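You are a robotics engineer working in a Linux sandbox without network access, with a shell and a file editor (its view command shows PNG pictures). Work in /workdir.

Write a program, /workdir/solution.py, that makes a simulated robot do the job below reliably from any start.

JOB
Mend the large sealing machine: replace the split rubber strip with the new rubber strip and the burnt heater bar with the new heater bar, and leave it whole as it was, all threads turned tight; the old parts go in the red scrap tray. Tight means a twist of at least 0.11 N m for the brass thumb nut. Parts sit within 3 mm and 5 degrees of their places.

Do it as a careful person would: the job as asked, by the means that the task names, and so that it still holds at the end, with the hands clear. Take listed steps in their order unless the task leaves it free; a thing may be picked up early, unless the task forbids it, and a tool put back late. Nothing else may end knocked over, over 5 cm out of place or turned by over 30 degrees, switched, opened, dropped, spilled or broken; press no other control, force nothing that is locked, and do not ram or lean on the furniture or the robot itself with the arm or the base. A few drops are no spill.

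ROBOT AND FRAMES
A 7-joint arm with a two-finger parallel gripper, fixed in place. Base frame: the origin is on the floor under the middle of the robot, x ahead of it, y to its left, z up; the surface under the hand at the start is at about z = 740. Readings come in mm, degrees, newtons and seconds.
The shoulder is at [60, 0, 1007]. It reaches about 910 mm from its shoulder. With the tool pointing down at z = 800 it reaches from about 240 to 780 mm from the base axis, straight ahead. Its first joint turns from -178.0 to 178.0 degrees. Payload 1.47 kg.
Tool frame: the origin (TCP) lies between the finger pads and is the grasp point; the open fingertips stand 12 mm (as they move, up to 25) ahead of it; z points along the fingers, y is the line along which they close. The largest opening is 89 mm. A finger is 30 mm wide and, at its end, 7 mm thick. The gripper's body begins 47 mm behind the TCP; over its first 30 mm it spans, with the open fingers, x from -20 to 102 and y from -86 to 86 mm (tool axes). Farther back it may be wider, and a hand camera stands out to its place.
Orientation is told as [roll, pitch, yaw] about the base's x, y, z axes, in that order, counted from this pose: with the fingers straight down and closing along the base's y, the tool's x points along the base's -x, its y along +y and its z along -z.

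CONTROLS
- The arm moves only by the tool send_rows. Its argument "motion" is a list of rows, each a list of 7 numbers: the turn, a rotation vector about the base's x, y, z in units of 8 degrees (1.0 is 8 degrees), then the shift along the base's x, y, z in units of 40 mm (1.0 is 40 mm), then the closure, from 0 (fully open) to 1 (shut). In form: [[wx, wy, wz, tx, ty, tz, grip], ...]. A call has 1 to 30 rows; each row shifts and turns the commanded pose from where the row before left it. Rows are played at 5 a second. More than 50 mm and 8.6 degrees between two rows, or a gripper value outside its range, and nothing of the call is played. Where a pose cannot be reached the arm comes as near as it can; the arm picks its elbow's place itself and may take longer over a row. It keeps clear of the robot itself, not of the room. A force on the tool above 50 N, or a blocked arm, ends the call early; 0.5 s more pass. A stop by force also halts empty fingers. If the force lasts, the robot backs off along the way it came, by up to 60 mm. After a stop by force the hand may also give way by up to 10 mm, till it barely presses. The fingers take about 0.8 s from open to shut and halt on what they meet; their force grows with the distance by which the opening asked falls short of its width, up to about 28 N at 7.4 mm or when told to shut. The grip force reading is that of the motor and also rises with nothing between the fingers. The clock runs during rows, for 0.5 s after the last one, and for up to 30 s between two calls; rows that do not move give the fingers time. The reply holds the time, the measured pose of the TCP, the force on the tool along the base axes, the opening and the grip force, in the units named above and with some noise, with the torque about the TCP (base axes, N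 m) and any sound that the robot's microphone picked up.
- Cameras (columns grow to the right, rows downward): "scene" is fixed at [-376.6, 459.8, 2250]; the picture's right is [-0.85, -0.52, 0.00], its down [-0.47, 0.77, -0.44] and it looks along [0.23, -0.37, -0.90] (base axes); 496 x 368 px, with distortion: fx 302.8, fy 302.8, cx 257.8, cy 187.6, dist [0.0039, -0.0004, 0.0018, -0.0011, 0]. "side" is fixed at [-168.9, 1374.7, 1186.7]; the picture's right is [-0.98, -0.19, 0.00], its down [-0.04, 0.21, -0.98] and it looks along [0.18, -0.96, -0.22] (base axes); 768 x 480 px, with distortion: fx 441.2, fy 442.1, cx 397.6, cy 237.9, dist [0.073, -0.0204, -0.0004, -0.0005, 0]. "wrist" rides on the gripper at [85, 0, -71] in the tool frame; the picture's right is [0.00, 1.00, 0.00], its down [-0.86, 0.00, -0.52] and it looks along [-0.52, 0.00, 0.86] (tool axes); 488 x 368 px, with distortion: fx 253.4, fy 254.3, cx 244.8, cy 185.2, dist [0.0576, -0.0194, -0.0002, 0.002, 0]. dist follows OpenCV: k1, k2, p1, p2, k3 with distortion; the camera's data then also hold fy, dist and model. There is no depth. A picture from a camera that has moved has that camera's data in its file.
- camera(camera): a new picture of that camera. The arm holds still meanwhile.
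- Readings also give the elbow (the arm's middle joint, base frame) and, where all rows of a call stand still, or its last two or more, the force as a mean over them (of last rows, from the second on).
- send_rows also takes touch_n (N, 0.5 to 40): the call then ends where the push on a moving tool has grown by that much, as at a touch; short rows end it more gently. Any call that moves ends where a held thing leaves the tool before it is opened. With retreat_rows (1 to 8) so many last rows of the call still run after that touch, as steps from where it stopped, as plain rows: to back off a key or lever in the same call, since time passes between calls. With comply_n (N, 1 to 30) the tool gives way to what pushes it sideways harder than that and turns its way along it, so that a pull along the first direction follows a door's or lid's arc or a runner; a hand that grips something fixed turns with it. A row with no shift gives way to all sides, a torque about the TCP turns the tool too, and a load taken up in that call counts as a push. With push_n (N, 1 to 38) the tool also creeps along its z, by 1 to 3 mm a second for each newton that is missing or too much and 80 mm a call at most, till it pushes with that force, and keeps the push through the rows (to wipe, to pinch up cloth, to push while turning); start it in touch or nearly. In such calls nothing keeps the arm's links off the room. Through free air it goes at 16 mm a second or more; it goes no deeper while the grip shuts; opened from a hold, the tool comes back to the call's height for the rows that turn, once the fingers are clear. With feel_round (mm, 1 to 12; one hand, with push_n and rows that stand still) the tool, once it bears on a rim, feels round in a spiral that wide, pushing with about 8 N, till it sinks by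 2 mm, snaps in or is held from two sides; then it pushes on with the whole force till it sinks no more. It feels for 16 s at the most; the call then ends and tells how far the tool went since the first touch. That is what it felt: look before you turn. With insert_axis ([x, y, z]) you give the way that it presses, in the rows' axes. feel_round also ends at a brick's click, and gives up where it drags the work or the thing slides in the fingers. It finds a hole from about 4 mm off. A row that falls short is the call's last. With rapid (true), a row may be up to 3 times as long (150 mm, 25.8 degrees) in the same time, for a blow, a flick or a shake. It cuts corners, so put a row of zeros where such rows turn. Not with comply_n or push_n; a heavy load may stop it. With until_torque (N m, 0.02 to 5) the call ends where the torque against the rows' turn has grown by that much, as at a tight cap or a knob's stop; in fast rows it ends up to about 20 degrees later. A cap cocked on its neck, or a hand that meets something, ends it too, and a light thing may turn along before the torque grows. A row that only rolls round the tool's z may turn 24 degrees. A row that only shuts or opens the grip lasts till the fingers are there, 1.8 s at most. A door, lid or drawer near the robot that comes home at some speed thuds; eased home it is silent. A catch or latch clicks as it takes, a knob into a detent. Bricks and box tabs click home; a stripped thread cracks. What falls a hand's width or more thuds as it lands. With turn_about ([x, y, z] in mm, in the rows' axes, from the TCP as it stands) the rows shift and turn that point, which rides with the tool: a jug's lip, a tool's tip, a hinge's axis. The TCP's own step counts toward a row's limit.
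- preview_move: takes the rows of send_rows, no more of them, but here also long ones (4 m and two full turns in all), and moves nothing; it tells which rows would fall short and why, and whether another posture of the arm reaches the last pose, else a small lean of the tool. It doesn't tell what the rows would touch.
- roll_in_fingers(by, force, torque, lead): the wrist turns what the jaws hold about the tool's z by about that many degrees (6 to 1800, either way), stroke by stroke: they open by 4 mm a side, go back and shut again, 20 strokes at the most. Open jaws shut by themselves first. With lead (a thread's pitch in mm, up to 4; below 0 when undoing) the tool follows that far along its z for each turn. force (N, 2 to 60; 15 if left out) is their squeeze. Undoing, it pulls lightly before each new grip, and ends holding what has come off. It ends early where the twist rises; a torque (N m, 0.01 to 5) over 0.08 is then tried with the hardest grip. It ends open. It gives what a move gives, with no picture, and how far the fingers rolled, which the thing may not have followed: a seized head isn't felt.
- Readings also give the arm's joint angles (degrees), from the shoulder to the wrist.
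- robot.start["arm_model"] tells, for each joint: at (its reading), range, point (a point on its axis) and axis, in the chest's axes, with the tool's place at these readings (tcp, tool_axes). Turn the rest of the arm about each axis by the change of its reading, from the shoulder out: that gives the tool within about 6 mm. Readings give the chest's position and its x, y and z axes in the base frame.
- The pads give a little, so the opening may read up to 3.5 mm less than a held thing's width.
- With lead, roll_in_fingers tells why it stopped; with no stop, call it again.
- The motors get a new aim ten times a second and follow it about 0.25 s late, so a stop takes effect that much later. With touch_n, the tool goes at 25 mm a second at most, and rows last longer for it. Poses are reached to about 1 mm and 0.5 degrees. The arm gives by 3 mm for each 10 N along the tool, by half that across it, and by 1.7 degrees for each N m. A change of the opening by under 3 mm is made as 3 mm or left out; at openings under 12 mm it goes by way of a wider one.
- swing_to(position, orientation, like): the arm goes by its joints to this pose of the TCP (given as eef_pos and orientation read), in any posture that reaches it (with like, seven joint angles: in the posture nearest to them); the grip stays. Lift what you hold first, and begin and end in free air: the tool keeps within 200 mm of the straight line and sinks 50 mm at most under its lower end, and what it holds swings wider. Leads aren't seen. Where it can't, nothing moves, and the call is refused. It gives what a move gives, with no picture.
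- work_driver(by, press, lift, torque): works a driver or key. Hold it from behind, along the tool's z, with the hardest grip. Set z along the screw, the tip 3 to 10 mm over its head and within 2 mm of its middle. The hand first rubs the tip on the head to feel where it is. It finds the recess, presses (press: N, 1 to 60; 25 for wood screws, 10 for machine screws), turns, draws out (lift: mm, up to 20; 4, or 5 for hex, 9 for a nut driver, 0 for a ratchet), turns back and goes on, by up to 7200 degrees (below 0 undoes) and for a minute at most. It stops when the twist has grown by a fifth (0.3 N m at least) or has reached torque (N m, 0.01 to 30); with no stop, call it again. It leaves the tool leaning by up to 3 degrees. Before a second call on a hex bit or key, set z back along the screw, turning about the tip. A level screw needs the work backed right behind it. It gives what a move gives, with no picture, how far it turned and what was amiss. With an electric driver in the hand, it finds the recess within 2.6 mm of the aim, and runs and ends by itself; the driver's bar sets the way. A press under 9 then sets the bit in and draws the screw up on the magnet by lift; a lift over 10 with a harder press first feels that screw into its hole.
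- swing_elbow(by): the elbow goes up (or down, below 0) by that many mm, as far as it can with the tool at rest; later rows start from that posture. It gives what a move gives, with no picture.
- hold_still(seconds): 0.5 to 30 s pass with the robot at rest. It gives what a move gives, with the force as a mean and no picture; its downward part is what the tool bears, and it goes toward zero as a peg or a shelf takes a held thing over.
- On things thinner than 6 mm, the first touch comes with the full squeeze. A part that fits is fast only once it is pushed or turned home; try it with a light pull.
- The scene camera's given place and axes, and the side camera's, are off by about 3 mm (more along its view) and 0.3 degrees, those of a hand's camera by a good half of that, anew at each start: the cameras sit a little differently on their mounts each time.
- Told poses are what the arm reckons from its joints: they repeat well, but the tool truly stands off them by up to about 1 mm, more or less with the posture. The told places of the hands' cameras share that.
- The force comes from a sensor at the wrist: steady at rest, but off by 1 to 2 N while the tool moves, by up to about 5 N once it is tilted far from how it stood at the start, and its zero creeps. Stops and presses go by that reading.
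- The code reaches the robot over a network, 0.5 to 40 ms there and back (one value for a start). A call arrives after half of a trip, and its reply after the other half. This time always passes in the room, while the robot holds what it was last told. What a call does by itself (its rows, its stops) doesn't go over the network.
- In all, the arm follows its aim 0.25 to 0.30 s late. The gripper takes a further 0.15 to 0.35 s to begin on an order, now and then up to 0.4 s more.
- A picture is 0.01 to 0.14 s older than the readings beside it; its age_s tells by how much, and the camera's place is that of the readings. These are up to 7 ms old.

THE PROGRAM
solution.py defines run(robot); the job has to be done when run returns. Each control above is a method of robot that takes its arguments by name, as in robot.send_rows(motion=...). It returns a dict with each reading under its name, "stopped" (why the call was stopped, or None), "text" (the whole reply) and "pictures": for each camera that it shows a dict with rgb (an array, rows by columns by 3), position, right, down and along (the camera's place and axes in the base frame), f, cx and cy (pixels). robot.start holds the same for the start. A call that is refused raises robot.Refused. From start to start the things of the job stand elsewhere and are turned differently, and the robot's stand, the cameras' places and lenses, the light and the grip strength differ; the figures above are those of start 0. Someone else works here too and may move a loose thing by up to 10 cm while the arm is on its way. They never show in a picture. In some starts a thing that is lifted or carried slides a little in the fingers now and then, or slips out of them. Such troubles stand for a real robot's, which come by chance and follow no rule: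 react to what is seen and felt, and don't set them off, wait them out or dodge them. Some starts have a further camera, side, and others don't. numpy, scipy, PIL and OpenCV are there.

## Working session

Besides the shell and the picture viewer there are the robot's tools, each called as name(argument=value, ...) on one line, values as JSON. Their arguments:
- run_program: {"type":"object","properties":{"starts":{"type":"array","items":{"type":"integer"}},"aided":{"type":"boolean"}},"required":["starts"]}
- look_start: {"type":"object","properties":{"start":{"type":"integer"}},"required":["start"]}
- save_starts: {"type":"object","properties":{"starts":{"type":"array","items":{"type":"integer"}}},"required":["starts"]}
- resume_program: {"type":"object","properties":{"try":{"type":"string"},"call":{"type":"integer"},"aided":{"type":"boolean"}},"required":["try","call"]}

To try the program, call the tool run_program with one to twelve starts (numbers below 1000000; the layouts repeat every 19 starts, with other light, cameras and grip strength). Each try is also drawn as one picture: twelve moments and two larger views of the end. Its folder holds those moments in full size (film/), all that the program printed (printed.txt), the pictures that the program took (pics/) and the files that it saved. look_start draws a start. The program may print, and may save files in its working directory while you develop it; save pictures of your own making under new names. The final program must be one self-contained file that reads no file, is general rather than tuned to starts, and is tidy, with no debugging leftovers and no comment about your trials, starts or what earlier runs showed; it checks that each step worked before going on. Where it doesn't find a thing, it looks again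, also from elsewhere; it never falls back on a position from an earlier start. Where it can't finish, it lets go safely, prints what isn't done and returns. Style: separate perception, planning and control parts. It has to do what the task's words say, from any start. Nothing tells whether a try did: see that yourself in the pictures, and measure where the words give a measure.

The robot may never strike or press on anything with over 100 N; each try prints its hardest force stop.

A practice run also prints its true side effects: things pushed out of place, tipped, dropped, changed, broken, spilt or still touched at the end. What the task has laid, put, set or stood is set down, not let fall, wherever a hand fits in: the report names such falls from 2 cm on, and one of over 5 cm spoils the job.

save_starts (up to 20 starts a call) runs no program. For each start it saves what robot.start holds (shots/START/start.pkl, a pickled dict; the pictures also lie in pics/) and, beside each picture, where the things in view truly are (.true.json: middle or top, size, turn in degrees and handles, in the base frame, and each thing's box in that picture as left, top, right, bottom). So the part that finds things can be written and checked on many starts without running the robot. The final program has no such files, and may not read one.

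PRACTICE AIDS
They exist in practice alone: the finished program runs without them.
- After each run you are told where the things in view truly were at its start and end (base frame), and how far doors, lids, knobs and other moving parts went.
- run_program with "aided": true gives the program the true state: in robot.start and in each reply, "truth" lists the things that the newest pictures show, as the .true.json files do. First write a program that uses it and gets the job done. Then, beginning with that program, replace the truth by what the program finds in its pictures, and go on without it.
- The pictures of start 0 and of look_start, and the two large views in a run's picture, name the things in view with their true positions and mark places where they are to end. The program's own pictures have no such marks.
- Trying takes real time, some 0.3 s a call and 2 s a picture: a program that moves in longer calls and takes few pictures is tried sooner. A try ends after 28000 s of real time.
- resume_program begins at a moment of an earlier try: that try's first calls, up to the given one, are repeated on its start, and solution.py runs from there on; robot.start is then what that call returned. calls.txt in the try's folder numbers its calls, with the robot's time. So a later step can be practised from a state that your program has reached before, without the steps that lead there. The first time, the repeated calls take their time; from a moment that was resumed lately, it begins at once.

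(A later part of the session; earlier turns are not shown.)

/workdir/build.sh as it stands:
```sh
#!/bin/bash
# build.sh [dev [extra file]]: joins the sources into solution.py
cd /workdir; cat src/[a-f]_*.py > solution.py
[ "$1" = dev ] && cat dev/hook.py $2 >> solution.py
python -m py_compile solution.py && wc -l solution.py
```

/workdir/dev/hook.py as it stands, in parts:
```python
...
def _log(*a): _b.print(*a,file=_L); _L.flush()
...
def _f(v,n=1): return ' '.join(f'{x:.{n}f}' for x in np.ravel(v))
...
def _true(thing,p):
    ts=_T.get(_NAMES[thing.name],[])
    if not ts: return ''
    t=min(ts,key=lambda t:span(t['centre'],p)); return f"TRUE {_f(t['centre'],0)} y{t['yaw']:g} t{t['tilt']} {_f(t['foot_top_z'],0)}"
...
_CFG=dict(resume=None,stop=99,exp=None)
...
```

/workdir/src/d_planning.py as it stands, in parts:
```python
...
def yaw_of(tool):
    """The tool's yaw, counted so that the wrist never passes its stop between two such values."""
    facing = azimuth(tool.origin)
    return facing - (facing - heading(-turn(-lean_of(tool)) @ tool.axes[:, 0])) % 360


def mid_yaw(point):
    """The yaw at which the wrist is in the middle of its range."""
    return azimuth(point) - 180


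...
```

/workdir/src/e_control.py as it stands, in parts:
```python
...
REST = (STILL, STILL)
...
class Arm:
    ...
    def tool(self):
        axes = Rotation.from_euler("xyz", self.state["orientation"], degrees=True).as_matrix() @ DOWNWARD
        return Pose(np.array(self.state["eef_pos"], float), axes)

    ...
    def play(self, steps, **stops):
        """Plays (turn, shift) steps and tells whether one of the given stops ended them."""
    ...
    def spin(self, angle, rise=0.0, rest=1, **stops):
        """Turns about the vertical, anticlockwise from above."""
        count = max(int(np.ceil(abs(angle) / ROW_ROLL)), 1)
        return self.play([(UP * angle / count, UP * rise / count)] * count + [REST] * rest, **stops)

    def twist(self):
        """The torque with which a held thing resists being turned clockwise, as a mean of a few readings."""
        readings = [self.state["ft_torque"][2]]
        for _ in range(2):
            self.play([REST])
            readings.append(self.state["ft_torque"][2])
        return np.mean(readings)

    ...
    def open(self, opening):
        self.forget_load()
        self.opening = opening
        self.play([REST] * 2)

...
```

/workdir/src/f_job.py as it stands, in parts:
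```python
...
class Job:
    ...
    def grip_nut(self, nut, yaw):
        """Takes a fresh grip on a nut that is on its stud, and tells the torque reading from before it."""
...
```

run_program(starts=[0,1,5,7,8,14], aided=true)

```text
start 0: the program ran to its end; ended at 758 s after 451 calls; force stops 0; side effects: none; picture: runs/021_start0/film.png
truly, at the start (base frame, mm): large vacuum sealer middle [469.0, 267.0, 758.0], turned -89.0 degrees; new heater bar middle [657.0, 240.0, 746.0], turned -92.0 degrees; brass thumb nut middle [440.0, 388.0, 773.0], turned -89.0 degrees; brass thumb nut middle [443.0, 144.0, 773.0], turned -89.0 degrees; foam ring middle [483.0, 267.0, 768.0], turned -89.0 degrees; foam ring middle [559.0, 268.0, 768.0], turned -89.0 degrees; new rubber strip middle [721.0, 182.0, 747.0], turned -84.0 degrees; split rubber strip middle [601.0, 268.0, 767.0], turned -89.0 degrees; burnt heater bar middle [441.0, 266.0, 767.0], turned -89.0 degrees; scrap top [605.0, -4.0, 744.0], turned -88.0 degrees; red scrap tray middle [605.0, -4.0, 751.0], turned -88.0 degrees
truly, at the end (base frame, mm): large vacuum sealer middle [469.0, 267.0, 758.0], turned -89.0 degrees; new heater bar middle [441.0, 267.0, 767.0], turned -89.0 degrees; brass thumb nut middle [481.0, 391.0, 773.0], turned -48.0 degrees; brass thumb nut middle [485.0, 143.0, 773.0], turned 61.0 degrees; foam ring middle [483.0, 267.0, 768.0], turned -89.0 degrees; foam ring middle [559.0, 268.0, 768.0], turned -89.0 degrees; new rubber strip middle [601.0, 268.0, 767.0], turned -89.0 degrees; split rubber strip middle [606.0, 21.0, 751.0], turned -178.0 degrees; burnt heater bar middle [607.0, -25.0, 750.0], turned -177.0 degrees; scrap top [605.0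, -4.0, 744.0], turned -88.0 degrees; large sealer lid middle [573.0, 268.0, 752.0], turned to 180.0 degrees (shut 0.0, open 180.0); white card box lid flap middle [513.0, 519.0, 741.0], turned to 0.0 degrees (shut 90.0, open 0.0); white card box right lid wing middle [422.0, 598.0, 741.0], turned to 0.0 degrees (shut 90.0, open 0.0); white card box lid middle [513.0, 600.0, 741.0], turned to 0.0 degrees (shut 90.0, open 0.0)
truly, parts that move: white card box right lid wing turns from 90 (shut) to 0 (open) degrees: 0 at the start, 0 to 0 on the way, 0 at the end; large sealer lid turns from 0 (shut) to 180 (open) degrees: 180 at the start, 180 to 180 on the way, 180 at the end; white card box lid flap turns from 90 (shut) to 0 (open) degrees: 0 at the start, 0 to 0 on the way, 0 at the end; white card box lid turns from 90 (shut) to 0 (open) degrees: 0 at the start, 0 to 0 on the way, 0 at the end; white card box left lid wing turns from 90 (shut) to 0 (open) degrees: 0 at the start, 0 to 0 on the way, 0 at the end; white card box right back ear turns from 90 (shut) to 0 (open) degrees: 0 at the start, 0 to 0 on the way, 0 at the end
the new bar does not lie home
the new bar does not lie home
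the new bar does not lie home
the new bar does not lie home
the new bar does not lie home
Gave up, as the new bar does not lie home. Not done: bed the new bar in its recess; put back the first nut; tighten the first nut; put back the second nut; tighten the second nut.

start 1: the program ran to its end; ended at 841 s after 470 calls; force stops 0; side effects: none; picture: runs/021_start1/film.png
truly, at the start (base frame, mm): large vacuum sealer middle [512.0, 260.0, 758.0], turned -99.0 degrees; new heater bar middle [708.0, 288.0, 746.0], turned -94.0 degrees; brass thumb nut middle [504.0, 385.0, 773.0], turned -99.0 degrees; brass thumb nut middle [464.0, 144.0, 773.0], turned -99.0 degrees; foam ring middle [526.0, 258.0, 768.0], turned -99.0 degrees; foam ring middle [601.0, 245.0, 768.0], turned -99.0 degrees; new rubber strip middle [758.0, 258.0, 747.0], turned -90.0 degrees; split rubber strip middle [642.0, 238.0, 767.0], turned -99.0 degrees; burnt heater bar middle [484.0, 264.0, 767.0], turned -99.0 degrees; scrap top [606.0, -38.0, 744.0], turned -95.0 degrees; red scrap tray middle [606.0, -38.0, 751.0], turned -95.0 degrees; large sealer lid middle [614.0, 243.0, 752.0], turned to 180.0 degrees (shut 0.0, open 180.0)
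truly, at the end (base frame, mm): large vacuum sealer middle [512.0, 260.0, 758.0], turned -100.0 degrees; new heater bar middle [485.0, 264.0, 767.0], turned -100.0 degrees; brass thumb nut middle [546.0, 380.0, 773.0], turned 167.0 degrees; brass thumb nut middle [506.0, 135.0, 773.0], turned 69.0 degrees; foam ring middle [526.0, 258.0, 768.0], turned -100.0 degrees; foam ring middle [601.0, 245.0, 768.0], turned -100.0 degrees; new rubber strip middle [642.0, 238.0, 767.0], turned -100.0 degrees; split rubber strip middle [609.0, -10.0, 751.0], turned 175.0 degrees; burnt heater bar middle [604.0, -59.0, 750.0], turned 176.0 degrees; scrap top [606.0, -38.0, 744.0], turned -95.0 degrees; large sealer lid middle [614.0, 243.0, 752.0], turned to 180.0 degrees (shut 0.0, open 180.0); white card box lid flap middle [563.0, 519.0, 741.0], turned to 0.0 degrees (shut 90.0, open 0.0); white card box right lid wing middle [472.0, 598.0, 741.0], turned to 0.0 degrees (shut 90.0, open 0.0); red scrap tray middle [606.0, -38.0, 751.0], turned -95.0 degrees
truly, parts that move: large sealer lid turns from 0 (shut) to 180 (open) degrees: 180 at the start, 180 to 180 on the way, 180 at the end; white card box lid flap turns from 90 (shut) to 0 (open) degrees: 0 at the start, 0 to 0 on the way, 0 at the end; white card box right lid wing turns from 90 (shut) to 0 (open) degrees: 0 at the start, 0 to 0 on the way, 0 at the end; white card box lid turns from 90 (shut) to 0 (open) degrees: 0 at the start, 0 to 0 on the way, 0 at the end; white card box left lid wing turns from 90 (shut) to 0 (open) degrees: 0 at the start, 0 to 0 on the way, 0 at the end; white card box right back ear turns from 90 (shut) to 0 (open) degrees: 0 at the start, 0 to 0 on the way, 0 at the end
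the new heater bar slipped from the fingers
the new bar does not lie home
the new bar does not lie home
the new bar does not lie home
the new bar does not lie home
the new bar does not lie home
Gave up, as the new bar does not lie home. Not done: bed the new bar in its recess; put back the first nut; tighten the first nut; put back the second nut; tighten the second nut.

start 5: the program ran to its end; ended at 310 s after 172 calls; force stops 0; side effects: none; picture: runs/021_start5/film.png
truly, at the start (base frame, mm): large vacuum sealer middle [452.0, 309.0, 758.0], turned -101.0 degrees; new heater bar middle [648.0, 287.0, 746.0], turned -93.0 degrees; brass thumb nut middle [448.0, 435.0, 773.0], turned -101.0 degrees; brass thumb nut middle [401.0, 195.0, 773.0], turned -101.0 degrees; foam ring middle [466.0, 307.0, 768.0], turned -101.0 degrees; foam ring middle [540.0, 292.0, 768.0], turned -101.0 degrees; new rubber strip middle [694.0, 305.0, 747.0], turned -89.0 degrees; split rubber strip middle [581.0, 284.0, 767.0], turned -101.0 degrees; burnt heater bar middle [424.0, 315.0, 767.0], turned -101.0 degrees; scrap top [547.0, -11.0, 744.0], turned -95.0 degrees; red scrap tray middle [547.0, -11.0, 751.0], turned -95.0 degrees; large sealer lid middle [553.0, 290.0, 752.0], turned to 180.0 degrees (shut 0.0, open 180.0)
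truly, at the end (base frame, mm): large vacuum sealer middle [452.0, 309.0, 758.0], turned -101.0 degrees; new heater bar middle [644.0, 286.0, 746.0], turned -93.0 degrees; brass thumb nut middle [448.0, 435.0, 773.0], turned -101.0 degrees; brass thumb nut middle [401.0, 195.0, 773.0], turned -101.0 degrees; foam ring middle [466.0, 307.0, 768.0], turned -101.0 degrees; foam ring middle [540.0, 292.0, 768.0], turned -101.0 degrees; new rubber strip middle [673.0, 242.0, 747.0], turned -88.0 degrees; split rubber strip middle [550.0, 15.0, 751.0], turned 174.0 degrees; burnt heater bar middle [424.0, 315.0, 767.0], turned -101.0 degrees; scrap top [547.0, -11.0, 744.0], turned -95.0 degrees; large sealer lid middle [553.0, 290.0, 752.0], turned to 180.0 degrees (shut 0.0, open 180.0); red scrap tray middle [547.0, -11.0, 751.0], turned -95.0 degrees; leaflet middle [849.0, 229.0, 873.0], turned -83.0 degrees; white card box lid flap middle [513.0, 519.0, 741.0], turned to 0.0 degrees (shut 90.0, open 0.0)
truly, parts that move: large sealer lid turns from 0 (shut) to 180 (open) degrees: 180 at the start, 180 to 180 on the way, 180 at the end; white card box right lid wing turns from 90 (shut) to 0 (open) degrees: 0 at the start, 0 to 0 on the way, 0 at the end; white card box lid flap turns from 90 (shut) to 0 (open) degrees: 0 at the start, 0 to 0 on the way, 0 at the end; white card box lid turns from 90 (shut) to 0 (open) degrees: 0 at the start, 0 to 0 on the way, 0 at the end; white card box left lid wing turns from 90 (shut) to 0 (open) degrees: 0 at the start, 0 to 0 on the way, 0 at the end; white card box right back ear turns from 90 (shut) to 0 (open) degrees: 0 at the start, 0 to 0 on the way, 0 at the end
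something is in the fingers' way
something is in the fingers' way
something is in the fingers' way
something is in the fingers' way
something is in the fingers' way
Gave up, as something is in the fingers' way. Not done: put in the new strip; press the new strip home; undo the first nut; undo the second nut; scrap the burnt bar; put in the new bar; bed the new bar in its recess; put back the first nut; tighten the first nut; put back the second nut; tighten the second nut.

start 7: the program ran to its end; ended at 794 s after 456 calls; force stops 0; side effects: none; picture: runs/021_start7/film.png
truly, at the start (base frame, mm): large vacuum sealer middle [478.0, 267.0, 758.0], turned -96.0 degrees; new heater bar middle [689.0, 298.0, 746.0], turned -102.0 degrees; brass thumb nut middle [461.0, 391.0, 773.0], turned -96.0 degrees; brass thumb nut middle [438.0, 148.0, 773.0], turned -96.0 degrees; foam ring middle [491.0, 265.0, 768.0], turned -96.0 degrees; foam ring middle [567.0, 258.0, 768.0], turned -96.0 degrees; new rubber strip middle [750.0, 258.0, 747.0], turned -91.0 degrees; split rubber strip middle [609.0, 254.0, 767.0], turned -96.0 degrees; burnt heater bar middle [450.0, 269.0, 767.0], turned -96.0 degrees; scrap top [603.0, -30.0, 744.0], turned -93.0 degrees
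truly, at the end (base frame, mm): large vacuum sealer middle [477.0, 267.0, 758.0], turned -96.0 degrees; new heater bar middle [450.0, 269.0, 767.0], turned -96.0 degrees; brass thumb nut middle [503.0, 389.0, 773.0], turned 175.0 degrees; brass thumb nut middle [480.0, 142.0, 773.0], turned -22.0 degrees; foam ring middle [491.0, 266.0, 768.0], turned -96.0 degrees; foam ring middle [567.0, 258.0, 768.0], turned -96.0 degrees; new rubber strip middle [609.0, 254.0, 767.0], turned -96.0 degrees; split rubber strip middle [604.0, -5.0, 751.0], turned 177.0 degrees; burnt heater bar middle [602.0, -51.0, 750.0], turned 177.0 degrees; scrap top [603.0, -30.0, 744.0], turned -93.0 degrees; large sealer lid middle [580.0, 257.0, 752.0], turned to 180.0 degrees (shut 0.0, open 180.0); white card box lid flap middle [563.0, 519.0, 741.0], turned to 0.0 degrees (shut 90.0, open 0.0); white card box right lid wing middle [472.0, 598.0, 741.0], turned to 0.0 degrees (shut 90.0, open 0.0)
truly, parts that move: large sealer lid turns from 0 (shut) to 180 (open) degrees: 180 at the start, 180 to 180 on the way, 180 at the end; white card box lid flap turns from 90 (shut) to 0 (open) degrees: 0 at the start, 0 to 0 on the way, 0 at the end; white card box right lid wing turns from 90 (shut) to 0 (open) degrees: 0 at the start, 0 to 0 on the way, 0 at the end; white card box lid turns from 90 (shut) to 0 (open) degrees: 0 at the start, 0 to 0 on the way, 0 at the end; white card box left lid wing turns from 90 (shut) to 0 (open) degrees: 0 at the start, 0 to 0 on the way, 0 at the end; white card box right back ear turns from 90 (shut) to 0 (open) degrees: 0 at the start, 0 to 0 on the way, 0 at the end
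the new bar does not lie home
the new bar does not lie home
the new bar does not lie home
the new bar does not lie home
the new bar does not lie home
Gave up, as the new bar does not lie home. Not done: bed the new bar in its recess; put back the first nut; tighten the first nut; put back the second nut; tighten the second nut.

start 8: the program ran to its end; ended at 1331 s after 1084 calls; force stops 0; side effects: none; picture: runs/021_start8/film.png
truly, at the start (base frame, mm): large vacuum sealer middle [462.0, 368.0, 759.0], turned -90.0 degrees; new heater bar middle [515.0, 88.0, 746.0], turned 8.0 degrees; brass thumb nut middle [434.0, 489.0, 776.0], turned -90.0 degrees; brass thumb nut middle [434.0, 245.0, 774.0], turned -90.0 degrees; foam ring middle [476.0, 368.0, 769.0], turned -90.0 degrees; foam ring middle [552.0, 368.0, 769.0], turned -90.0 degrees; new rubber strip middle [699.0, 285.0, 747.0], turned -92.0 degrees; split rubber strip middle [594.0, 368.0, 768.0], turned -90.0 degrees; burnt heater bar middle [434.0, 368.0, 769.0], turned -90.0 degrees; scrap top [548.0, -24.0, 744.0], turned -90.0 degrees; red scrap tray middle [548.0, -24.0, 751.0], turned -90.0 degrees
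truly, at the end (base frame, mm): large vacuum sealer middle [463.0, 366.0, 759.0], turned -90.0 degrees; new heater bar middle [434.0, 366.0, 769.0], turned 90.0 degrees; brass thumb nut middle [435.0, 488.0, 776.0], turned 139.0 degrees; brass thumb nut middle [434.0, 244.0, 774.0], turned -62.0 degrees; foam ring middle [477.0, 366.0, 769.0], turned -90.0 degrees; foam ring middle [553.0, 366.0, 769.0], turned -90.0 degrees; new rubber strip middle [595.0, 366.0, 768.0], turned -90.0 degrees; split rubber strip middle [549.0, -1.0, 751.0], turned -180.0 degrees; burnt heater bar middle [548.0, -46.0, 750.0], turned -180.0 degrees; scrap top [548.0, -24.0, 744.0], turned -90.0 degrees; large sealer lid middle [566.0, 366.0, 753.0], turned to 180.0 degrees (shut 0.0, open 180.0); white card box lid flap middle [513.0, 519.0, 741.0], turned to -0.2 degrees (shut 90.0, open 0.0); white card box right lid wing middle [422.0, 598.0, 742.0], turned to -0.0 degrees (shut 90.0, open 0.0); white card box lid middle [513.0, 600.0, 742.0], turned to -0.0 degrees (shut 90.0, open 0.0); white card box right back ear middle [413.0, 687.0, 742.0], turned to -0.0 degrees (shut 90.0, open 0.0)
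truly, parts that move: white card box right lid wing turns from 90 (shut) to 0 (open) degrees: -0 at the start, -0 to -0 on the way, -0 at the end; large sealer lid turns from 0 (shut) to 180 (open) degrees: 180 at the start, 179.9 to 180 on the way, 180 at the end; white card box lid flap turns from 90 (shut) to 0 (open) degrees: -0.2 at the start, -0.3 to -0.1 on the way, -0.2 at the end; white card box lid turns from 90 (shut) to 0 (open) degrees: 0 at the start, 0 to 0 on the way, -0 at the end; white card box left lid wing turns from 90 (shut) to 0 (open) degrees: 0 at the start, 0 to 0 on the way, 0 at the end; white card box right back ear turns from 90 (shut) to 0 (open) degrees: -0 at the start, -0 to -0 on the way, -0 at the end; white card box back wall turns from 90 (shut) to 0 (open) degrees: 0 at the start, 0 to 0 on the way, 0 at the end

start 14: the program ran to its end; ended at 852 s after 491 calls; force stops 0; side effects: none; picture: runs/021_start14/film.png
truly, at the start (base frame, mm): large vacuum sealer middle [309.0, 337.0, 758.0], turned -53.0 degrees; new heater bar middle [445.0, 481.0, 746.0], turned -46.0 degrees; brass thumb nut middle [213.0, 418.0, 773.0], turned -53.0 degrees; brass thumb nut middle [359.0, 223.0, 773.0], turned -53.0 degrees; foam ring middle [320.0, 346.0, 768.0], turned -53.0 degrees; foam ring middle [381.0, 391.0, 768.0], turned -53.0 degrees; new rubber strip middle [452.0, 553.0, 745.0], turned 145.0 degrees; split rubber strip middle [414.0, 417.0, 767.0], turned -53.0 degrees; burnt heater bar middle [286.0, 321.0, 767.0], turned -53.0 degrees; scrap top [607.0, 182.0, 744.0], turned -35.0 degrees; large sealer lid middle [391.0, 399.0, 752.0], turned to 180.0 degrees (shut 0.0, open 180.0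); red scrap tray middle [607.0, 182.0, 751.0], turned -35.0 degrees
truly, at the end (base frame, mm): large vacuum sealer middle [308.0, 337.0, 758.0], turned -53.0 degrees; new heater bar middle [286.0, 321.0, 767.0], turned -53.0 degrees; brass thumb nut middle [246.0, 445.0, 773.0], turned 83.0 degrees; brass thumb nut middle [394.0, 246.0, 773.0], turned 88.0 degrees; foam ring middle [320.0, 346.0, 768.0], turned -53.0 degrees; foam ring middle [381.0, 391.0, 768.0], turned -53.0 degrees; new rubber strip middle [414.0, 416.0, 767.0], turned 127.0 degrees; split rubber strip middle [588.0, 196.0, 751.0], turned -125.0 degrees; burnt heater bar middle [626.0, 170.0, 750.0], turned -125.0 degrees; scrap top [607.0, 182.0, 744.0], turned -35.0 degrees; white card box lid flap middle [208.0, 518.0, 741.0], turned to 0.0 degrees (shut 90.0, open 0.0); large sealer lid middle [391.0, 399.0, 752.0], turned to 180.0 degrees (shut 0.0, open 180.0); white card box right lid wing middle [88.0, 509.0, 741.0], turned to 0.0 degrees (shut 90.0, open 0.0); white card box lid middle [150.0, 575.0, 741.0], turned to 0.0 degrees (shut 90.0, open 0.0); white card box left lid wing middle [217.0, 638.0, 741.0], turned to 0.0 degrees (shut 90.0, open 0.0); white card box right back ear middle [18.0, 565.0, 741.0], turned to 0.0 degrees (shut 90.0, open 0.0)
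truly, parts that move: large sealer lid turns from 0 (shut) to 180 (open) degrees: 180 at the start, 180 to 180 on the way, 180 at the end; white card box lid flap turns from 90 (shut) to 0 (open) degrees: 0 at the start, 0 to 0 on the way, 0 at the end; white card box right lid wing turns from 90 (shut) to 0 (open) degrees: 0 at the start, 0 to 0 on the way, 0 at the end; white card box lid turns from 90 (shut) to 0 (open) degrees: 0 at the start, 0 to 0 on the way, 0 at the end; white card box left lid wing turns from 90 (shut) to 0 (open) degrees: 0 at the start, 0 to 0 on the way, 0 at the end; white card box right back ear turns from 90 (shut) to 0 (open) degrees: 0 at the start, 0 to 0 on the way, 0 at the end; white card box left back ear turns from 90 (shut) to 0 (open) degrees: 0 at the start, 0 to 0 on the way, 0 at the end
the new bar does not lie home
the new bar does not lie home
the new bar does not lie home
the new bar does not lie home
the new bar does not lie home
Gave up, as the new bar does not lie home. Not done: bed the new bar in its recess; put back the first nut; tighten the first nut; put back the second nut; tighten the second nut.
```

```bash
cd /workdir; for s in 0 1 7 8 14; do echo "== $s"; grep -E '< touch_top|STEP|PRINT' runs/021_start$s/log.txt | tr -s ' ' | tr '\n' ';' | cut -c1-900; echo; done; n=$(grep -n '> bed_bar' runs/021_start0/log.txt | head -1 | cut -d: -f1); awk -v a=$((n-6)) -v b=$((n+26)) 'NR>=a && NR<=b' runs/021_start0/log.txt | cut -c1-170
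```

```text
== 0
STEP 0 at call 0;STEP 1 at call 38;STEP 2 at call 67;STEP 3 at call 100; < touch_top -0.02; < touch_top 0.12;STEP 4 at call 119;STEP 5 at call 194;STEP 6 at call 249;STEP 7 at call 268;STEP 8 at call 290; < touch_top -1.72; < touch_top -1.98; < touch_top -2.02; < touch_top -1.98; < touch_top -1.92; < touch_top -1.98; < touch_top -2.02; < touch_top -1.78;PRINT the new bar does not lie home; < touch_top -1.92; < touch_top -1.78; < touch_top -2.02; < touch_top -2.08; < touch_top -1.92; < touch_top -1.88; < touch_top -1.92; < touch_top -2.08;PRINT the new bar does not lie home; < touch_top -1.92; < touch_top -1.78; < touch_top -1.82; < touch_top -1.88; < touch_top -2.02; < touch_top -1.88; < touch_top -1.82; < touch_top -1.88;PRINT the new bar does not lie home; < touch_top -2.02; < touch_top -1.98; < touch_top -2.02; < touch_top -1.88; < touch_top -2.22; < touch_top -1.88; < touch_top -1.92

== 1
STEP 0 at call 0;STEP 1 at call 38;STEP 2 at call 60;STEP 3 at call 102; < touch_top 0.56; < touch_top 0.24;STEP 4 at call 122;STEP 5 at call 180;STEP 6 at call 246;STEP 7 at call 267;PRINT the new heater bar slipped from the fingers;STEP 8 at call 308; < touch_top -1.93; < touch_top -2.07; < touch_top -2.03; < touch_top -2.07; < touch_top -2.03; < touch_top -2.17; < touch_top -2.23; < touch_top -2.17;PRINT the new bar does not lie home; < touch_top -2.03; < touch_top -2.17; < touch_top -1.93; < touch_top -2.27; < touch_top -2.23; < touch_top -2.17; < touch_top -2.13; < touch_top -2.17;PRINT the new bar does not lie home; < touch_top -1.93; < touch_top -2.07; < touch_top -2.13; < touch_top -2.17; < touch_top -2.03; < touch_top -2.27; < touch_top -2.13; < touch_top -2.07;PRINT the new bar does not lie home; < touch_top -2.13; < touch_top -1.97; < touch_top -2.03; <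 touch_top -1.97; < touc

== 7
STEP 0 at call 0;STEP 1 at call 38;STEP 2 at call 63;STEP 3 at call 104; < touch_top 0.02; < touch_top -0.22;STEP 4 at call 123;STEP 5 at call 197;STEP 6 at call 259;STEP 7 at call 277;STEP 8 at call 295; < touch_top 0.63; < touch_top -1.33; < touch_top 0.83; < touch_top -1.43; < touch_top -1.87; < touch_top -2.03; < touch_top -1.87; < touch_top -1.83;PRINT the new bar does not lie home; < touch_top -1.97; < touch_top -1.93; < touch_top -1.97; < touch_top -2.13; < touch_top -1.67; < touch_top -2.23; < touch_top -1.97; < touch_top -2.03;PRINT the new bar does not lie home; < touch_top -1.77; < touch_top -2.13; < touch_top -1.97; < touch_top -1.73; < touch_top -1.97; < touch_top -2.03; < touch_top -1.97; < touch_top -2.03;PRINT the new bar does not lie home; < touch_top -1.87; < touch_top -1.93; < touch_top -1.87; < touch_top -1.93; < touch_top -1.87; < touch_top -1.93; < touch_top -1.87; 

== 8
STEP 0 at call 0;STEP 1 at call 38;STEP 2 at call 63;STEP 3 at call 99; < touch_top -0.39; < touch_top -0.20;STEP 4 at call 117;STEP 5 at call 180;STEP 6 at call 243;STEP 7 at call 261;STEP 8 at call 287; < touch_top 0.24; < touch_top 0.06;STEP 9 at call 295;STEP 10 at call 323; < touch_top -1.47;STEP 11 at call 636;STEP 12 at call 663; < touch_top -1.32;

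== 14
STEP 0 at call 0;STEP 1 at call 38;STEP 2 at call 63;STEP 3 at call 132; < touch_top -0.23; < touch_top -0.17;STEP 4 at call 151;STEP 5 at call 216;STEP 6 at call 274;STEP 7 at call 292;STEP 8 at call 330; < touch_top -1.14; < touch_top 0.74; < touch_top -1.24; < touch_top 0.74; < touch_top -1.44; < touch_top -2.06; < touch_top -2.04; < touch_top -1.96;PRINT the new bar does not lie home; < touch_top -1.84; < touch_top -1.86; < touch_top -2.04; < touch_top -1.76; < touch_top -1.84; < touch_top -2.06; < touch_top -1.84; < touch_top -1.96;PRINT the new bar does not lie home; < touch_top -2.14; < touch_top -1.86; < touch_top -1.74; < touch_top -1.76; < touch_top -1.84; < touch_top -1.96; < touch_top -1.74; < touch_top -1.96;PRINT the new bar does not lie home; < touch_top -1.84; < touch_top -1.96; < touch_top -2.04; < touch_top -1.86; < touch_top -2.04; < touch_top -1.76; < touch_top -2.04;

  . #286 4r d[-0.2 0.1 0.2] t478 p 440.8 317.8 809.7 o -0.1 -0.1 -89.6 F -0.2 -0.4 -0.9 T 0.11 -0.05 0.00 w 13.9 q7 -42   TRUE 441 266 786 y-89 t0 779 792
  . #287 4r d[0.2 0.1 -0.0] t479 p 440.6 317.9 810.0 o 0.4 0.0 -89.3 F -0.2 -0.4 -0.9 T 0.09 -0.05 0.00 w 13.9 q7 -42   TRUE 441 266 786 y-89 t0 780 793
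  . #288 16r d[0.0 0.0 -10.3] touch t483 p 440.5 318.2 799.5 o 0.4 0.0 -89.3 F -0.1 -0.4 -0.9 T 0.10 -0.03 0.01 w 13.9 q7 -41   TRUE 441 267 776 y-89 t0 769 782
 . #289 11r d[0.0 0.0 -9.8] touch t486 p 441.0 318.6 791.1 o 0.4 0.0 -89.3 F -0.5 -0.2 0.4 T 0.29 -0.07 -0.01 w 13.9 q7 -41 stopped in row 11: the force on the tool chan 
 . #290 2r d[0.0 0.0 0.0] t487 p 440.9 318.7 791.1 o 0.3 0.0 -89.3 F -0.7 -0.4 0.1 T 0.04 -0.03 0.01 w 25.9 q7 -41   
STEP 8 at call 290
> bed_bar
 > touch_top 13.0 85
  . #291 2r d[0.0 0.0 21.3] t488 p 441.6 318.5 812.3 o 0.4 0.0 -89.3 F -0.1 -0.6 -0.1 T 0.06 -0.03 0.02 w 26.4 q7 -42   
  . #292 2r d[0.0 0.0 0.0] t490 p 441.6 318.5 812.3 o 0.4 0.0 -89.3 F -0.1 -0.6 0.0 T 0.07 -0.04 0.01 w 0.0 q7 -42   
  . #293 9r d[1.2 -137.4 -3.9] t492 p 442.4 181.0 808.3 o 0.0 -0.1 -89.3 F 0.0 -0.4 -0.1 T 0.05 -0.02 0.00 w 0.0 q7 -62   
  . #294 9r d[0.0 0.0 -10.9] touch t494 p 442.6 181.5 798.7 o 0.1 -0.1 -89.3 F 0.0 -0.5 0.2 T 0.05 -0.03 0.01 w 0.0 q7 -61 stopped in row 9: the force on the tool chang  
 < touch_top -1.72
 > touch_top 13.0 -85
  . #295 2r d[0.0 0.0 13.7] t495 p 442.5 181.4 812.5 o 0.1 -0.1 -89.3 F -0.1 -0.4 -0.3 T 0.04 -0.03 0.00 w 0.0 q7 -62   
  . #296 2r d[0.0 0.0 0.0] t496 p 442.4 181.4 812.3 o 0.1 -0.1 -89.3 F 0.0 -0.3 -0.2 T 0.03 -0.02 0.00 w 0.0 q7 -62   
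  . #297 10r d[-1.6 169.7 -3.9] t498 p 440.6 351.1 807.9 o 0.1 -0.1 -89.3 F 0.0 -0.5 0.0 T 0.04 -0.02 0.00 w 0.0 q7 -38   
  . #298 9r d[0.0 0.0 -10.5] touch t501 p 441.0 351.3 798.4 o 0.0 -0.1 -89.3 F 0.0 -0.5 0.3 T 0.04 -0.01 -0.01 w 0.0 q7 -37 stopped in row 9: the force on the tool chang 
 < touch_top -1.98
 > touch_top 13.0 85
  . #299 2r d[0.0 0.0 14.0] t502 p 440.6 350.7 812.1 o 0.1 -0.1 -89.3 F 0.0 -0.3 -0.3 T 0.02 -0.03 0.00 w 0.0 q7 -38   
  . #300 2r d[0.0 0.0 0.0] t503 p 440.6 350.7 812.0 o 0.1 -0.1 -89.3 F -0.1 -0.5 -0.3 T 0.06 -0.03 -0.01 w 0.0 q7 -38   
  . #301 10r d[2.2 -169.6 -3.6] t505 p 442.8 181.7 809.1 o 0.0 -0.1 -89.3 F -0.1 -0.5 0.1 T 0.06 -0.03 0.00 w 0.0 q7 -62   
  . #302 9r d[0.0 0.0 -11.7] touch t508 p 443.2 181.8 798.4 o 0.1 -0.1 -89.3 F -0.2 -0.4 0.1 T 0.04 -0.04 0.00 w 0.0 q7 -60 stopped in row 9: the force on the tool chang 
 < touch_top -2.02
 > touch_top 13.0 -85
  . #303 2r d[0.0 0.0 14.0] t508 p 443.4 182.2 812.5 o 0.1 -0.1 -89.3 F -0.2 -0.4 0.0 T 0.03 -0.05 0.01 w 0.0 q7 -62   
  . #304 2r d[0.0 0.0 0.0] t509 p 443.4 182.2 812.4 o 0.1 -0.1 -89.3 F -0.3 -0.4 -0.1 T 0.04 -0.06 0.00 w 0.0 q7 -62   
  . #305 10r d[-2.6 168.9 -4.0] t512 p 440.6 351.4 808.5 o 0.1 -0.1 -89.3 F -0.2 -0.5 0.0 T 0.04 -0.04 0.01 w 0.0 q7 -38   
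  . #306 9r d[0.0 0.0 -11.1] touch t514 p 440.6 351.2 798.4 o 0.0 -0.1 -89.3 F -0.1 -0.5 0.4 T 0.04 -0.02 0.00 w 0.0 q7 -37 stopped in row 9: the force on the tool chang 
 < touch_top -1.98
 > touch_top 13.0 85
  . #307 2r d[0.0 0.0 14.0] t515 p 440.5 351.1 812.8 o 0.1 -0.1 -89.3 F -0.1 -0.3 -0.2 T 0.03 -0.03 0.01 w 0.0 q7 -38   
```

```bash
cd /workdir && for s in 0 8; do n=$(grep -n '> lift_out_bar' runs/021_start$s/log.txt | head -1 | cut -d: -f1); awk -v a=$((n)) -v b=$((n+16)) 'NR>=a && NR<=b' runs/021_start$s/log.txt | cut -c1-170; done; grep -n 'deck_error' src/f_job.py; n=$(grep -n 'STEP 10' runs/021_start8/log.txt | cut -d: -f1); awk -v a=$((n)) -v b=$((n+330)) 'NR>=a && NR<=b' runs/021_start8/log.txt | grep -E 'until|1r d' | awk '{printf "%s%s ", ($0~/until/?"\nU":""), $(NF-4)}' | head -0;  awk -v a=$((n)) -v b=$((n+400)) 'NR>=a && NR<=b' runs/021_start8/log.txt | sed -E 's/.* o [^ ]+ [^ ]+ ([^ ]+) F.* T [^ ]+ [^ ]+ ([^ ]+) w ([^ ]+).*/\2/' | tr '\n' ' ' | cut -c1-2600
```

```text
 > lift_out_bar
  > reach_into_machine burnt heater bar 26
   . #250 2r d[0.0 0.0 0.0] t420 p 482.3 390.8 818.9 o 0.0 0.0 0.6 F -0.2 -0.3 -0.3 T 0.03 -0.05 0.00 w 27.1 q7 -119   
   . #251 22r d[-41.3 -64.7 27.1] t424 p 441.2 326.0 846.2 o 0.4 -0.1 -89.3 F -0.1 -0.4 -0.3 T 0.05 -0.02 0.01 w 27.1 q7 -41   
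   . #252 2r d[0.0 0.0 0.0] t425 p 441.1 325.9 846.1 o 0.4 -0.1 -89.3 F 0.0 -0.5 -0.3 T 0.07 -0.02 0.01 w 27.1 q7 -41   
     view 23
   > machine_here
      fit v23 n1 foot0 1.00 1.00 m0.11 z740.0 
   < machine_here local -0.30 -0.42 0.00 -0.04
   . #254 7r d[0.3 -59.5 -43.1] t427 p 442.0 266.3 803.5 o 0.1 0.1 -89.3 F -0.2 -0.4 -0.1 T 0.03 -0.05 0.00 w 27.1 q7 -47   
   . #255 2r d[-0.6 0.1 -9.5] t428 p 440.3 266.5 794.0 o 0.1 0.1 -89.3 F -0.1 -0.4 0.0 T 0.04 -0.04 0.00 w 27.1 q7 -46   
   . #256 4r d[1.1 -0.1 0.0] t430 p 442.2 266.0 793.7 o 0.1 0.1 -89.3 F -0.1 -0.4 -0.1 T 0.04 -0.04 -0.01 w 27.1 q7 -46   
   . #257 7r d[0.0 0.0 -7.7] touch t431 p 442.3 266.3 791.2 o 0.1 0.1 -89.3 F -0.3 -0.7 0.5 T 0.05 -0.04 0.01 w 26.8 q7 -46 stopped in row 4: the force on the tool chang 
  . #258 2r d[0.0 0.0 2.0] t432 p 442.7 266.3 793.4 o 0.1 0.1 -89.3 F -0.1 -0.4 -0.2 T 0.04 -0.04 0.00 w 27.1 q7 -46   
  . #259 2r d[0.0 0.0 0.0] t433 p 442.2 266.6 793.1 o 0.2 -0.1 -89.3 F -0.2 -0.3 -0.3 T -0.08 -0.05 -0.02 w 13.9 q7 -46   
  . #260 12r d[0.0 0.0 22.0] touch t436 p 441.8 266.5 815.6 o 0.2 -0.1 -89.3 F -0.1 -0.4 -1.1 T 0.04 -0.03 0.00 w 13.9 q7 -48   TRUE 442 266 790 y-89 t0 783 797
 . #261 30r d[165.3 -292.3 8.5] t443 p 607.2 -26.4 823.8 o 0.0 -0.3 -177.6 F -0.1 -0.5 -1.0 T 0.05 -0.04 0.00 w 13.9 q7 -5   TRUE 606 -26 798 y-178 t0 791 805
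 > lift_out_bar
  > reach_into_machine burnt heater bar 26
   . #244 2r d[0.0 0.0 0.0] t445 p 475.3 491.0 821.4 o -0.3 0.0 -0.1 F 0.0 0.1 -0.1 T -0.03 0.01 -0.01 w 27.3 q7 -113   
   . #245 22r d[-41.5 -64.8 26.2] t450 p 434.3 425.9 847.6 o 0.2 0.4 -89.8 F 0.0 0.1 0.0 T -0.02 0.00 -0.01 w 27.3 q7 -32   
   . #246 2r d[0.0 0.0 0.0] t451 p 434.2 425.8 847.5 o 0.2 0.4 -89.8 F -0.1 0.2 0.0 T -0.03 -0.02 -0.01 w 27.3 q7 -32   
     view 22
   > machine_here
      fit v22 n1 foot0 1.00 0.77 m1.12 z741.1 
   < machine_here local 0.12 0.79 0.00 -0.01
   . #248 7r d[0.5 -59.3 -43.4] t453 p 434.3 366.5 803.9 o 0.2 0.4 -89.8 F 0.0 0.1 0.0 T -0.02 0.00 0.00 w 27.3 q7 -35   
   . #249 2r d[0.4 0.0 -8.8] t454 p 434.8 366.8 795.9 o -0.2 0.3 -90.3 F -0.2 -0.1 0.1 T 0.00 -0.03 -0.01 w 27.3 q7 -35   
   . #250 7r d[0.0 0.0 -8.8] touch t455 p 435.9 367.2 792.1 o -0.2 0.3 -90.3 F -0.3 -0.5 0.7 T 0.04 -0.02 -0.01 w 27.3 q7 -34 stopped in row 5: the force on the tool chan
  . #251 2r d[0.0 0.0 2.0] t456 p 434.9 366.7 794.2 o -0.2 0.3 -90.3 F -0.1 -0.1 0.0 T 0.01 -0.01 -0.01 w 27.3 q7 -35   
  . #252 2r d[0.0 0.0 0.0] t458 p 434.8 366.7 794.1 o -0.3 0.3 -90.3 F -0.4 0.1 -0.2 T -0.01 0.01 0.01 w 14.0 q7 -35   
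  . #253 12r d[0.0 0.0 22.0] touch t460 p 434.8 367.4 816.1 o -0.2 0.3 -90.3 F 0.1 -0.1 -1.0 T 0.00 0.01 -0.01 w 14.0 q7 -36   TRUE 435 368 791 y-90 t1 783 798
 . #254 30r d[113.1 -413.3 7.9] t467 p 548.9 -46.9 824.4 o -0.1 0.3 -157.1 F -0.1 -0.2 -0.9 T 0.03 -0.01 -0.01 w 14.0 q7 -28   TRUE 549 -47 799 y-157 t0 791 806
 . #255 8r d[0.0 0.0 0.0] t469 p 548.6 -47.2 823.6 o -0.1 0.3 -179.3 F 0.1 -0.1 -0.9 T 0.01 0.02 -0.01 w 14.0 q7 -6   TRUE 549 -47 798 y-179 t0 791 806
158:        self.deck_error = 0.0
246:        self.deck_error = arm.z - grip.origin[2]
287:        top = seat.carried(bench.machine.pose).moved(u, 0, height + self.deck_error)
STEP 10 at call 323 > tighten_nut 1 -0.01 -0.01 -0.01 -0.02 0.00 -0.01 -0.01 -0.01 0.01 0.00 -0.01 -0.01 -0.01 -0.01 -0.02 -0.01 -0.02 -0.02 -0.01 -0.01 -0.02 -0.01 -0.02 -0.02 0.00 0.00 0.00 -0.02 -0.03 -0.03 -0.01 -0.02 -0.03 0.01 -0.01 -0.01 0.00 -0.02 -0.03 -0.01 -0.02 -0.02 0.01 0.01 0.01 0.00 0.01 0.01 0.01 0.01 0.01 -0.02 -0.03 -0.03 0.01 0.01 0.00 -0.02 -0.02 -0.02 -0.03 -0.02 -0.03 0.01 0.02 0.01 0.01 0.01 0.00 0.01 0.01 0.01 0.00 -0.01 0.00 0.01 0.00 0.00 0.01 0.01 0.00 0.00 0.00 0.01 0.00 -0.01 0.01 0.00 0.00 0.01 0.01 0.00 0.00 0.00 -0.02 0.00 0.01 0.00 0.01 0.00 -0.01 -0.01 -0.03 -0.01 -0.02 -0.02 -0.02 -0.02 -0.02 -0.02 -0.02 -0.02 -0.01 -0.02 -0.02 -0.02 -0.01 -0.02 -0.01 -0.01 -0.01 -0.02 -0.02 -0.02 -0.02 -0.01 -0.02 -0.02 -0.02 -0.03 -0.01 -0.01 -0.02 -0.02 0.01 0.01 0.00 0.01 0.01 0.01 0.01 0.01 0.01 0.02 0.01 0.01 0.01 0.01 0.01 0.02 0.01 0.01 0.01 0.01 0.01 0.01 0.02 0.02 0.02 0.02 0.01 0.01 0.00 0.00 0.01 0.02 0.02 0.00 0.00 0.00 -0.02 -0.02 -0.02 0.00 0.00 0.00 0.00 0.00 -0.02 -0.02 -0.01 -0.02 -0.02 -0.01 -0.01 -0.02 -0.02 -0.02 -0.03 -0.02 0.01 -0.01 -0.01 0.02 0.00 -0.02 0.01 0.01 -0.01 -0.01 0.00 0.00 -0.02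 -0.01 -0.01 -0.02 -0.02 0.00 -0.01 -0.02 0.00 -0.01 -0.01 -0.02 -0.02 -0.01 -0.02 -0.01 -0.01 -0.02 0.02 0.01 -0.02 -0.02 -0.01 -0.01 -0.02 -0.02 -0.01 -0.02 -0.02 -0.01 -0.01 -0.02 -0.01 -0.02 -0.01 0.00 -0.01 -0.01 -0.02 -0.02 -0.02 0.00 0.01 0.00 0.00 0.02 -0.01 -0.02 -0.02 -0.01 -0.02 -0.02 -0.02 -0.02 -0.01 0.00 -0.02 -0.02 -0.01 -0.02 -0.01 0.00 -0.01 -0.01 -0.01 -0.01 -0.01 -0.02 -0.02 -0.01 0.02 0.00 -0.01 -0.02 -0.02 -0.01 0.00 -0.01 -0.02 -0.01 -0.01 0.00 -0.01 -0.01 0.01 0.00 0.04 0.02 0.07 0.01 0.02 0.07 0.08 0.04 0.04 0.04 0.03 0.16 0.15 0.09 0.22 0.07 0.06 0.32 0.14 0.15 -0.01  > touch_top 21.0 122.0 0.00 0.00 0.00 0.00  < touch_top -1.47 STEP 11 at call 636 > start_nut -1  > look_at_stud -1 0.00 0.00 0.00     view 30   > machine_here      fit v30 n1 foot0 1.00 0.53 m2.15 z741.1    < machine_here local 1.73 1.03 -0.00 -0.16  > pick_nut thumb nut -0.13677805218827643 0.00 0.00 0.00     view 31   > follow      fit v31 n1 foot0 0.78 0.85 m1.47 z766.2       fit v31 n1 foot0 0.78 0.85 m1.46 z766.2    < follow 1.5 thumb nut 476.6 489.0 766.2 y-90.0 foot 0 TRUE 477 489 776 y157 t0 766 785 0.00 0.00     view 32   > follow      fit v32 n1 foot0 0.82 0.87 m1.42 z766.2       fit v32 n2 foot0 0.82 0.88 m1.29 z766.2    < follow 0.2 thumb nut 476.7 489.0 766.2 y-90.0 foot 0 TRUE 477 489 776 y157 t0 766 785 0.01 0.00 0.01 0.00 0.01 0.00  > carry_nut 0.00 -0.01 0.00 0.00 0.01 0.01 -0.01 -0.02 -0.02 0.00 STEP 12 at call 663 > t
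```

```bash
cd /workdir && n=$(grep -n 'slipped' runs/021_start1/log.txt | head -1 | cut -d: -f1); awk -v a=$((n-5)) -v b=$((n+32)) 'NR>=a && NR<=b' runs/021_start1/log.txt | grep -v ' view ' | grep -v '2r d\[0.0 0.0 0.0\]' | cut -c1-210; echo; grep -h 'held' runs/021_start*/log.txt | grep fit | cut -c1-130;  grep -c '> sight' runs/021_start*/log.txt; for s in 0 1 7 8 14; do awk '/> feel_into/{f=1;n=0;m=0} f&&/touch/{n++} f&&/ 4r /{m++} /^STEP/{if(f)printf "%d/%d ",n,m; f=0}' runs/021_start$s/log.txt; echo; done
```

```text
  . #278 3r d[0.0 0.0 12.0] t503 p 704.0 236.8 782.5 o 0.3 0.1 85.2 F -0.5 -0.3 -0.9 T -0.01 -0.10 0.01 w 14.0 q7 108   TRUE 708 288 758 y-95 t0 752 765
 > feel_into 18.0 10 1.2
  > sight 18.0
   . #279 16r d[-230.1 -37.5 29.8] t505 p 672.7 230.0 823.2 o 0.2 0.0 84.6 F -0.3 -0.5 0.1 T 0.05 -0.07 0.01 w 0.0 q7 108 stopped in row 5: the held thing left the too  TRUE 707 283 746 y-95 t0 740 753
PRINT the new heater bar slipped from the fingers
> fit_bar
 > pick new heater bar 52 7
  . #281 3r d[0.0 -0.1 43.5] t507 p 672.6 229.6 866.7 o 0.2 0.0 84.6 F -0.4 -0.4 0.5 T 0.06 -0.08 0.00 w 26.0 q7 109   
  > follow
     fit v27 n1 foot0 0.11 0.03 m6.38 z792.0 
  < follow inf new heater bar 677.5 281.9 792.0 y84.6 foot 0 TRUE 707 283 746 y-95 t0 740 753
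  > find new heater bar
   . #284 30r d[-148.3 28.3 0.0] t515 p 524.3 258.1 866.6 o 0.1 -0.2 -96.4 F -0.6 -0.2 0.3 T 0.03 -0.10 0.00 w 26.0 q7 -52   
   . #285 13r d[137.7 -38.1 93.6] t518 p 661.7 220.5 959.9 o -0.1 -0.1 -65.5 F -0.8 -0.2 0.3 T 0.03 -0.14 0.01 w 26.0 q7 -92   
   > spot 200
      fit v28 n1 foot0 0.11 0.55 m4.02 z766.4 
      fit v28 n1 foot0 0.33 0.84 m2.39 z740.0 
      fit v28 n1 foot0 1.00 0.94 m0.35 z740.0 
   < spot True new heater bar 707.1 283.1 740.0 y85.3 foot 0 TRUE 707 283 746 y-95 t0 740 753
  . #288 30r d[-137.4 37.5 -143.0] t526 p 524.5 257.7 817.6 o 0.1 0.0 131.7 F -0.1 -0.1 0.2 T 0.03 -0.04 0.01 w 26.0 q7 70   
  . #289 15r d[178.6 -26.7 -2.0] t530 p 702.8 230.7 815.6 o 0.2 -0.1 85.3 F -0.5 -0.3 0.3 T 0.04 -0.09 0.01 w 26.0 q7 106   
  > follow
     fit v29 n1 foot0 0.88 0.65 m1.60 z739.8 
     fit v29 n1 foot0 0.88 0.82 m1.22 z739.9 
  < follow 1.4 new heater bar 707.4 284.3 739.9 y85.1 foot 0 TRUE 707 283 746 y-95 t0 740 753
  . #292 2r d[0.0 0.5 -0.8] t532 p 703.1 232.0 814.5 o 0.2 -0.1 85.3 F -0.4 -0.3 0.4 T 0.04 -0.08 0.01 w 26.0 q7 106   
  > follow
     fit v30 n1 foot0 0.88 0.85 m1.09 z739.7 

     fit v20 n1 foot0 0.86 1.00 m0.50 z768.4 held -23.03 0.04 33.12 pitch 1.43 yaw 0.06 was -23.06 -0.00 32.05
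     fit v27 n1 foot0 0.81 0.76 m1.58 z781.2 held -51.64 -0.03 30.63 pitch 0.00 yaw 0.04 was -51.64 0.00 30.54
     fit v19 n1 foot0 1.00 1.00 m0.11 z768.8 held -22.70 -0.04 30.83 pitch 0.60 yaw -0.05 was -22.28 0.00 30.43
     fit v31 n1 foot0 0.83 0.65 m1.71 z780.9 held -52.16 -0.02 31.38 pitch -0.06 yaw -0.11 was -52.48 -0.00 31.08
     fit v25 n1 foot0 0.98 1.00 m0.12 z768.3 held -23.70 0.09 33.44 pitch 1.35 yaw 0.09 was -23.41 -0.00 32.35
     fit v32 n1 foot0 0.75 0.76 m1.65 z781.8 held -51.70 0.03 30.91 pitch -0.06 yaw 0.13 was -51.48 -0.00 31.01
     fit v22 n1 foot0 0.98 1.00 m0.42 z768.5 held -23.08 0.05 33.21 pitch 0.73 yaw 0.10 was -23.40 -0.00 32.24
     fit v29 n1 foot0 0.66 0.71 m2.01 z781.7 held -51.91 0.03 31.69 pitch -0.16 yaw 0.07 was -52.16 0.00 31.57
     fit v19 n1 foot0 0.83 1.00 m0.53 z769.9 held -22.86 0.07 32.14 pitch 1.16 yaw 0.06 was -23.27 -0.00 31.44
     fit v26 n1 foot0 0.71 0.76 m1.75 z782.8 held -51.94 -0.02 31.21 pitch -0.03 yaw 0.00 was -52.10 -0.00 31.19
runs/021_start0/log.txt:2
runs/021_start1/log.txt:3
runs/021_start14/log.txt:2
runs/021_start5/log.txt:0
runs/021_start7/log.txt:2
runs/021_start8/log.txt:2
2/2 2/4 
3/6 2/3 
2/4 2/0 
2/5 2/7 
2/6 4/15 
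```

```bash
cd /workdir && cat > dev/exp.py <<'E'
def _exp(job):
    arm,nut=job.arm,job.bench.nuts[1]; stud=nut.pose; first=mid_yaw(stud.origin)+140
    def step(a,n=5):
        arm.spin(a); T=[arm.state['ft_torque'][2]]
        for _ in range(n): arm.play([REST]); T.append(arm.state['ft_torque'][2])
        _log('S',f'{yaw_of(arm.tool):.1f}',_f(T,2),'|',_true(nut,arm.tool.origin),arm.state['grip_force'])
    for k in range(12):
        job.grip_nut(nut,first); hit=arm.spin(-280,rise=-.54,until_torque=0.08); _log('S stroke',hit,yaw_of(arm.tool),arm.state['ft_torque'],_true(nut,arm.tool.origin))
        if hit and arm.twist()>0.03: break
    job.grip_nut(nut,first)
    for k in range(22): step(-8)
    job.grip_nut(nut,first-200)
    for k in range(12): step(8,3)
    arm.open(29)
_CFG.update(resume=('021_start8',10),exp=_exp)
E
./build.sh dev dev/exp.py
```

```text
1546 solution.py
```

resume_program(try="021_start8", call=323, aided=true)

```text
start 8: the program ran to its end; ended at 847 s after 253 calls; force stops 0; side effects: none; picture: runs/022_start8/film.png
truly, at the start (base frame, mm): large vacuum sealer middle [462.0, 368.0, 759.0], turned -90.0 degrees; new heater bar middle [515.0, 88.0, 746.0], turned 8.0 degrees; brass thumb nut middle [434.0, 489.0, 776.0], turned -90.0 degrees; brass thumb nut middle [434.0, 245.0, 774.0], turned -90.0 degrees; foam ring middle [476.0, 368.0, 769.0], turned -90.0 degrees; foam ring middle [552.0, 368.0, 769.0], turned -90.0 degrees; new rubber strip middle [699.0, 285.0, 747.0], turned -92.0 degrees; split rubber strip middle [594.0, 368.0, 768.0], turned -90.0 degrees; burnt heater bar middle [434.0, 368.0, 769.0], turned -90.0 degrees; scrap top [548.0, -24.0, 744.0], turned -90.0 degrees;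 red scrap tray middle [548.0, -24.0, 751.0], turned -90.0 degrees
truly, at the end (base frame, mm): large vacuum sealer middle [464.0, 366.0, 759.0], turned -91.0 degrees; new heater bar middle [436.0, 367.0, 769.0], turned 89.0 degrees; brass thumb nut middle [480.0, 490.0, 776.0], turned 156.0 degrees; brass thumb nut middle [435.0, 245.0, 774.0], turned -37.0 degrees; foam ring middle [478.0, 366.0, 769.0], turned -91.0 degrees; foam ring middle [554.0, 365.0, 769.0], turned -91.0 degrees; new rubber strip middle [596.0, 364.0, 768.0], turned -91.0 degrees; split rubber strip middle [549.0, -1.0, 751.0], turned -180.0 degrees; burnt heater bar middle [548.0, -46.0, 750.0], turned -180.0 degrees; scrap top [548.0, -24.0, 744.0], turned -90.0 degrees; large sealer lid middle [568.0, 365.0, 753.0], turned to 180.0 degrees (shut 0.0, open 180.0); red scrap tray middle [548.0, -24.0, 751.0], turned -90.0 degrees; white card box lid flap middle [513.0, 519.0, 741.0], turned to -0.2 degrees (shut 90.0, open 0.0)
truly, parts that move: white card box right lid wing turns from 90 (shut) to 0 (open) degrees: -0 at the start, -0 to -0 on the way, -0 at the end; large sealer lid turns from 0 (shut) to 180 (open) degrees: 180 at the start, 180 to 180 on the way, 180 at the end; white card box lid flap turns from 90 (shut) to 0 (open) degrees: -0.2 at the start, -0.3 to -0.1 on the way, -0.2 at the end; white card box lid turns from 90 (shut) to 0 (open) degrees: 0 at the start, 0 to 0 on the way, -0 at the end; white card box left lid wing turns from 90 (shut) to 0 (open) degrees: 0 at the start, 0 to 0 on the way, 0 at the end; white card box right back ear turns from 90 (shut) to 0 (open) degrees: -0 at the start, -0 to -0 on the way, -0 at the end; white card box back wall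 turns from 90 (shut) to 0 (open) degrees: 0 at the start, 0 to 0 on the way, 0 at the end
```

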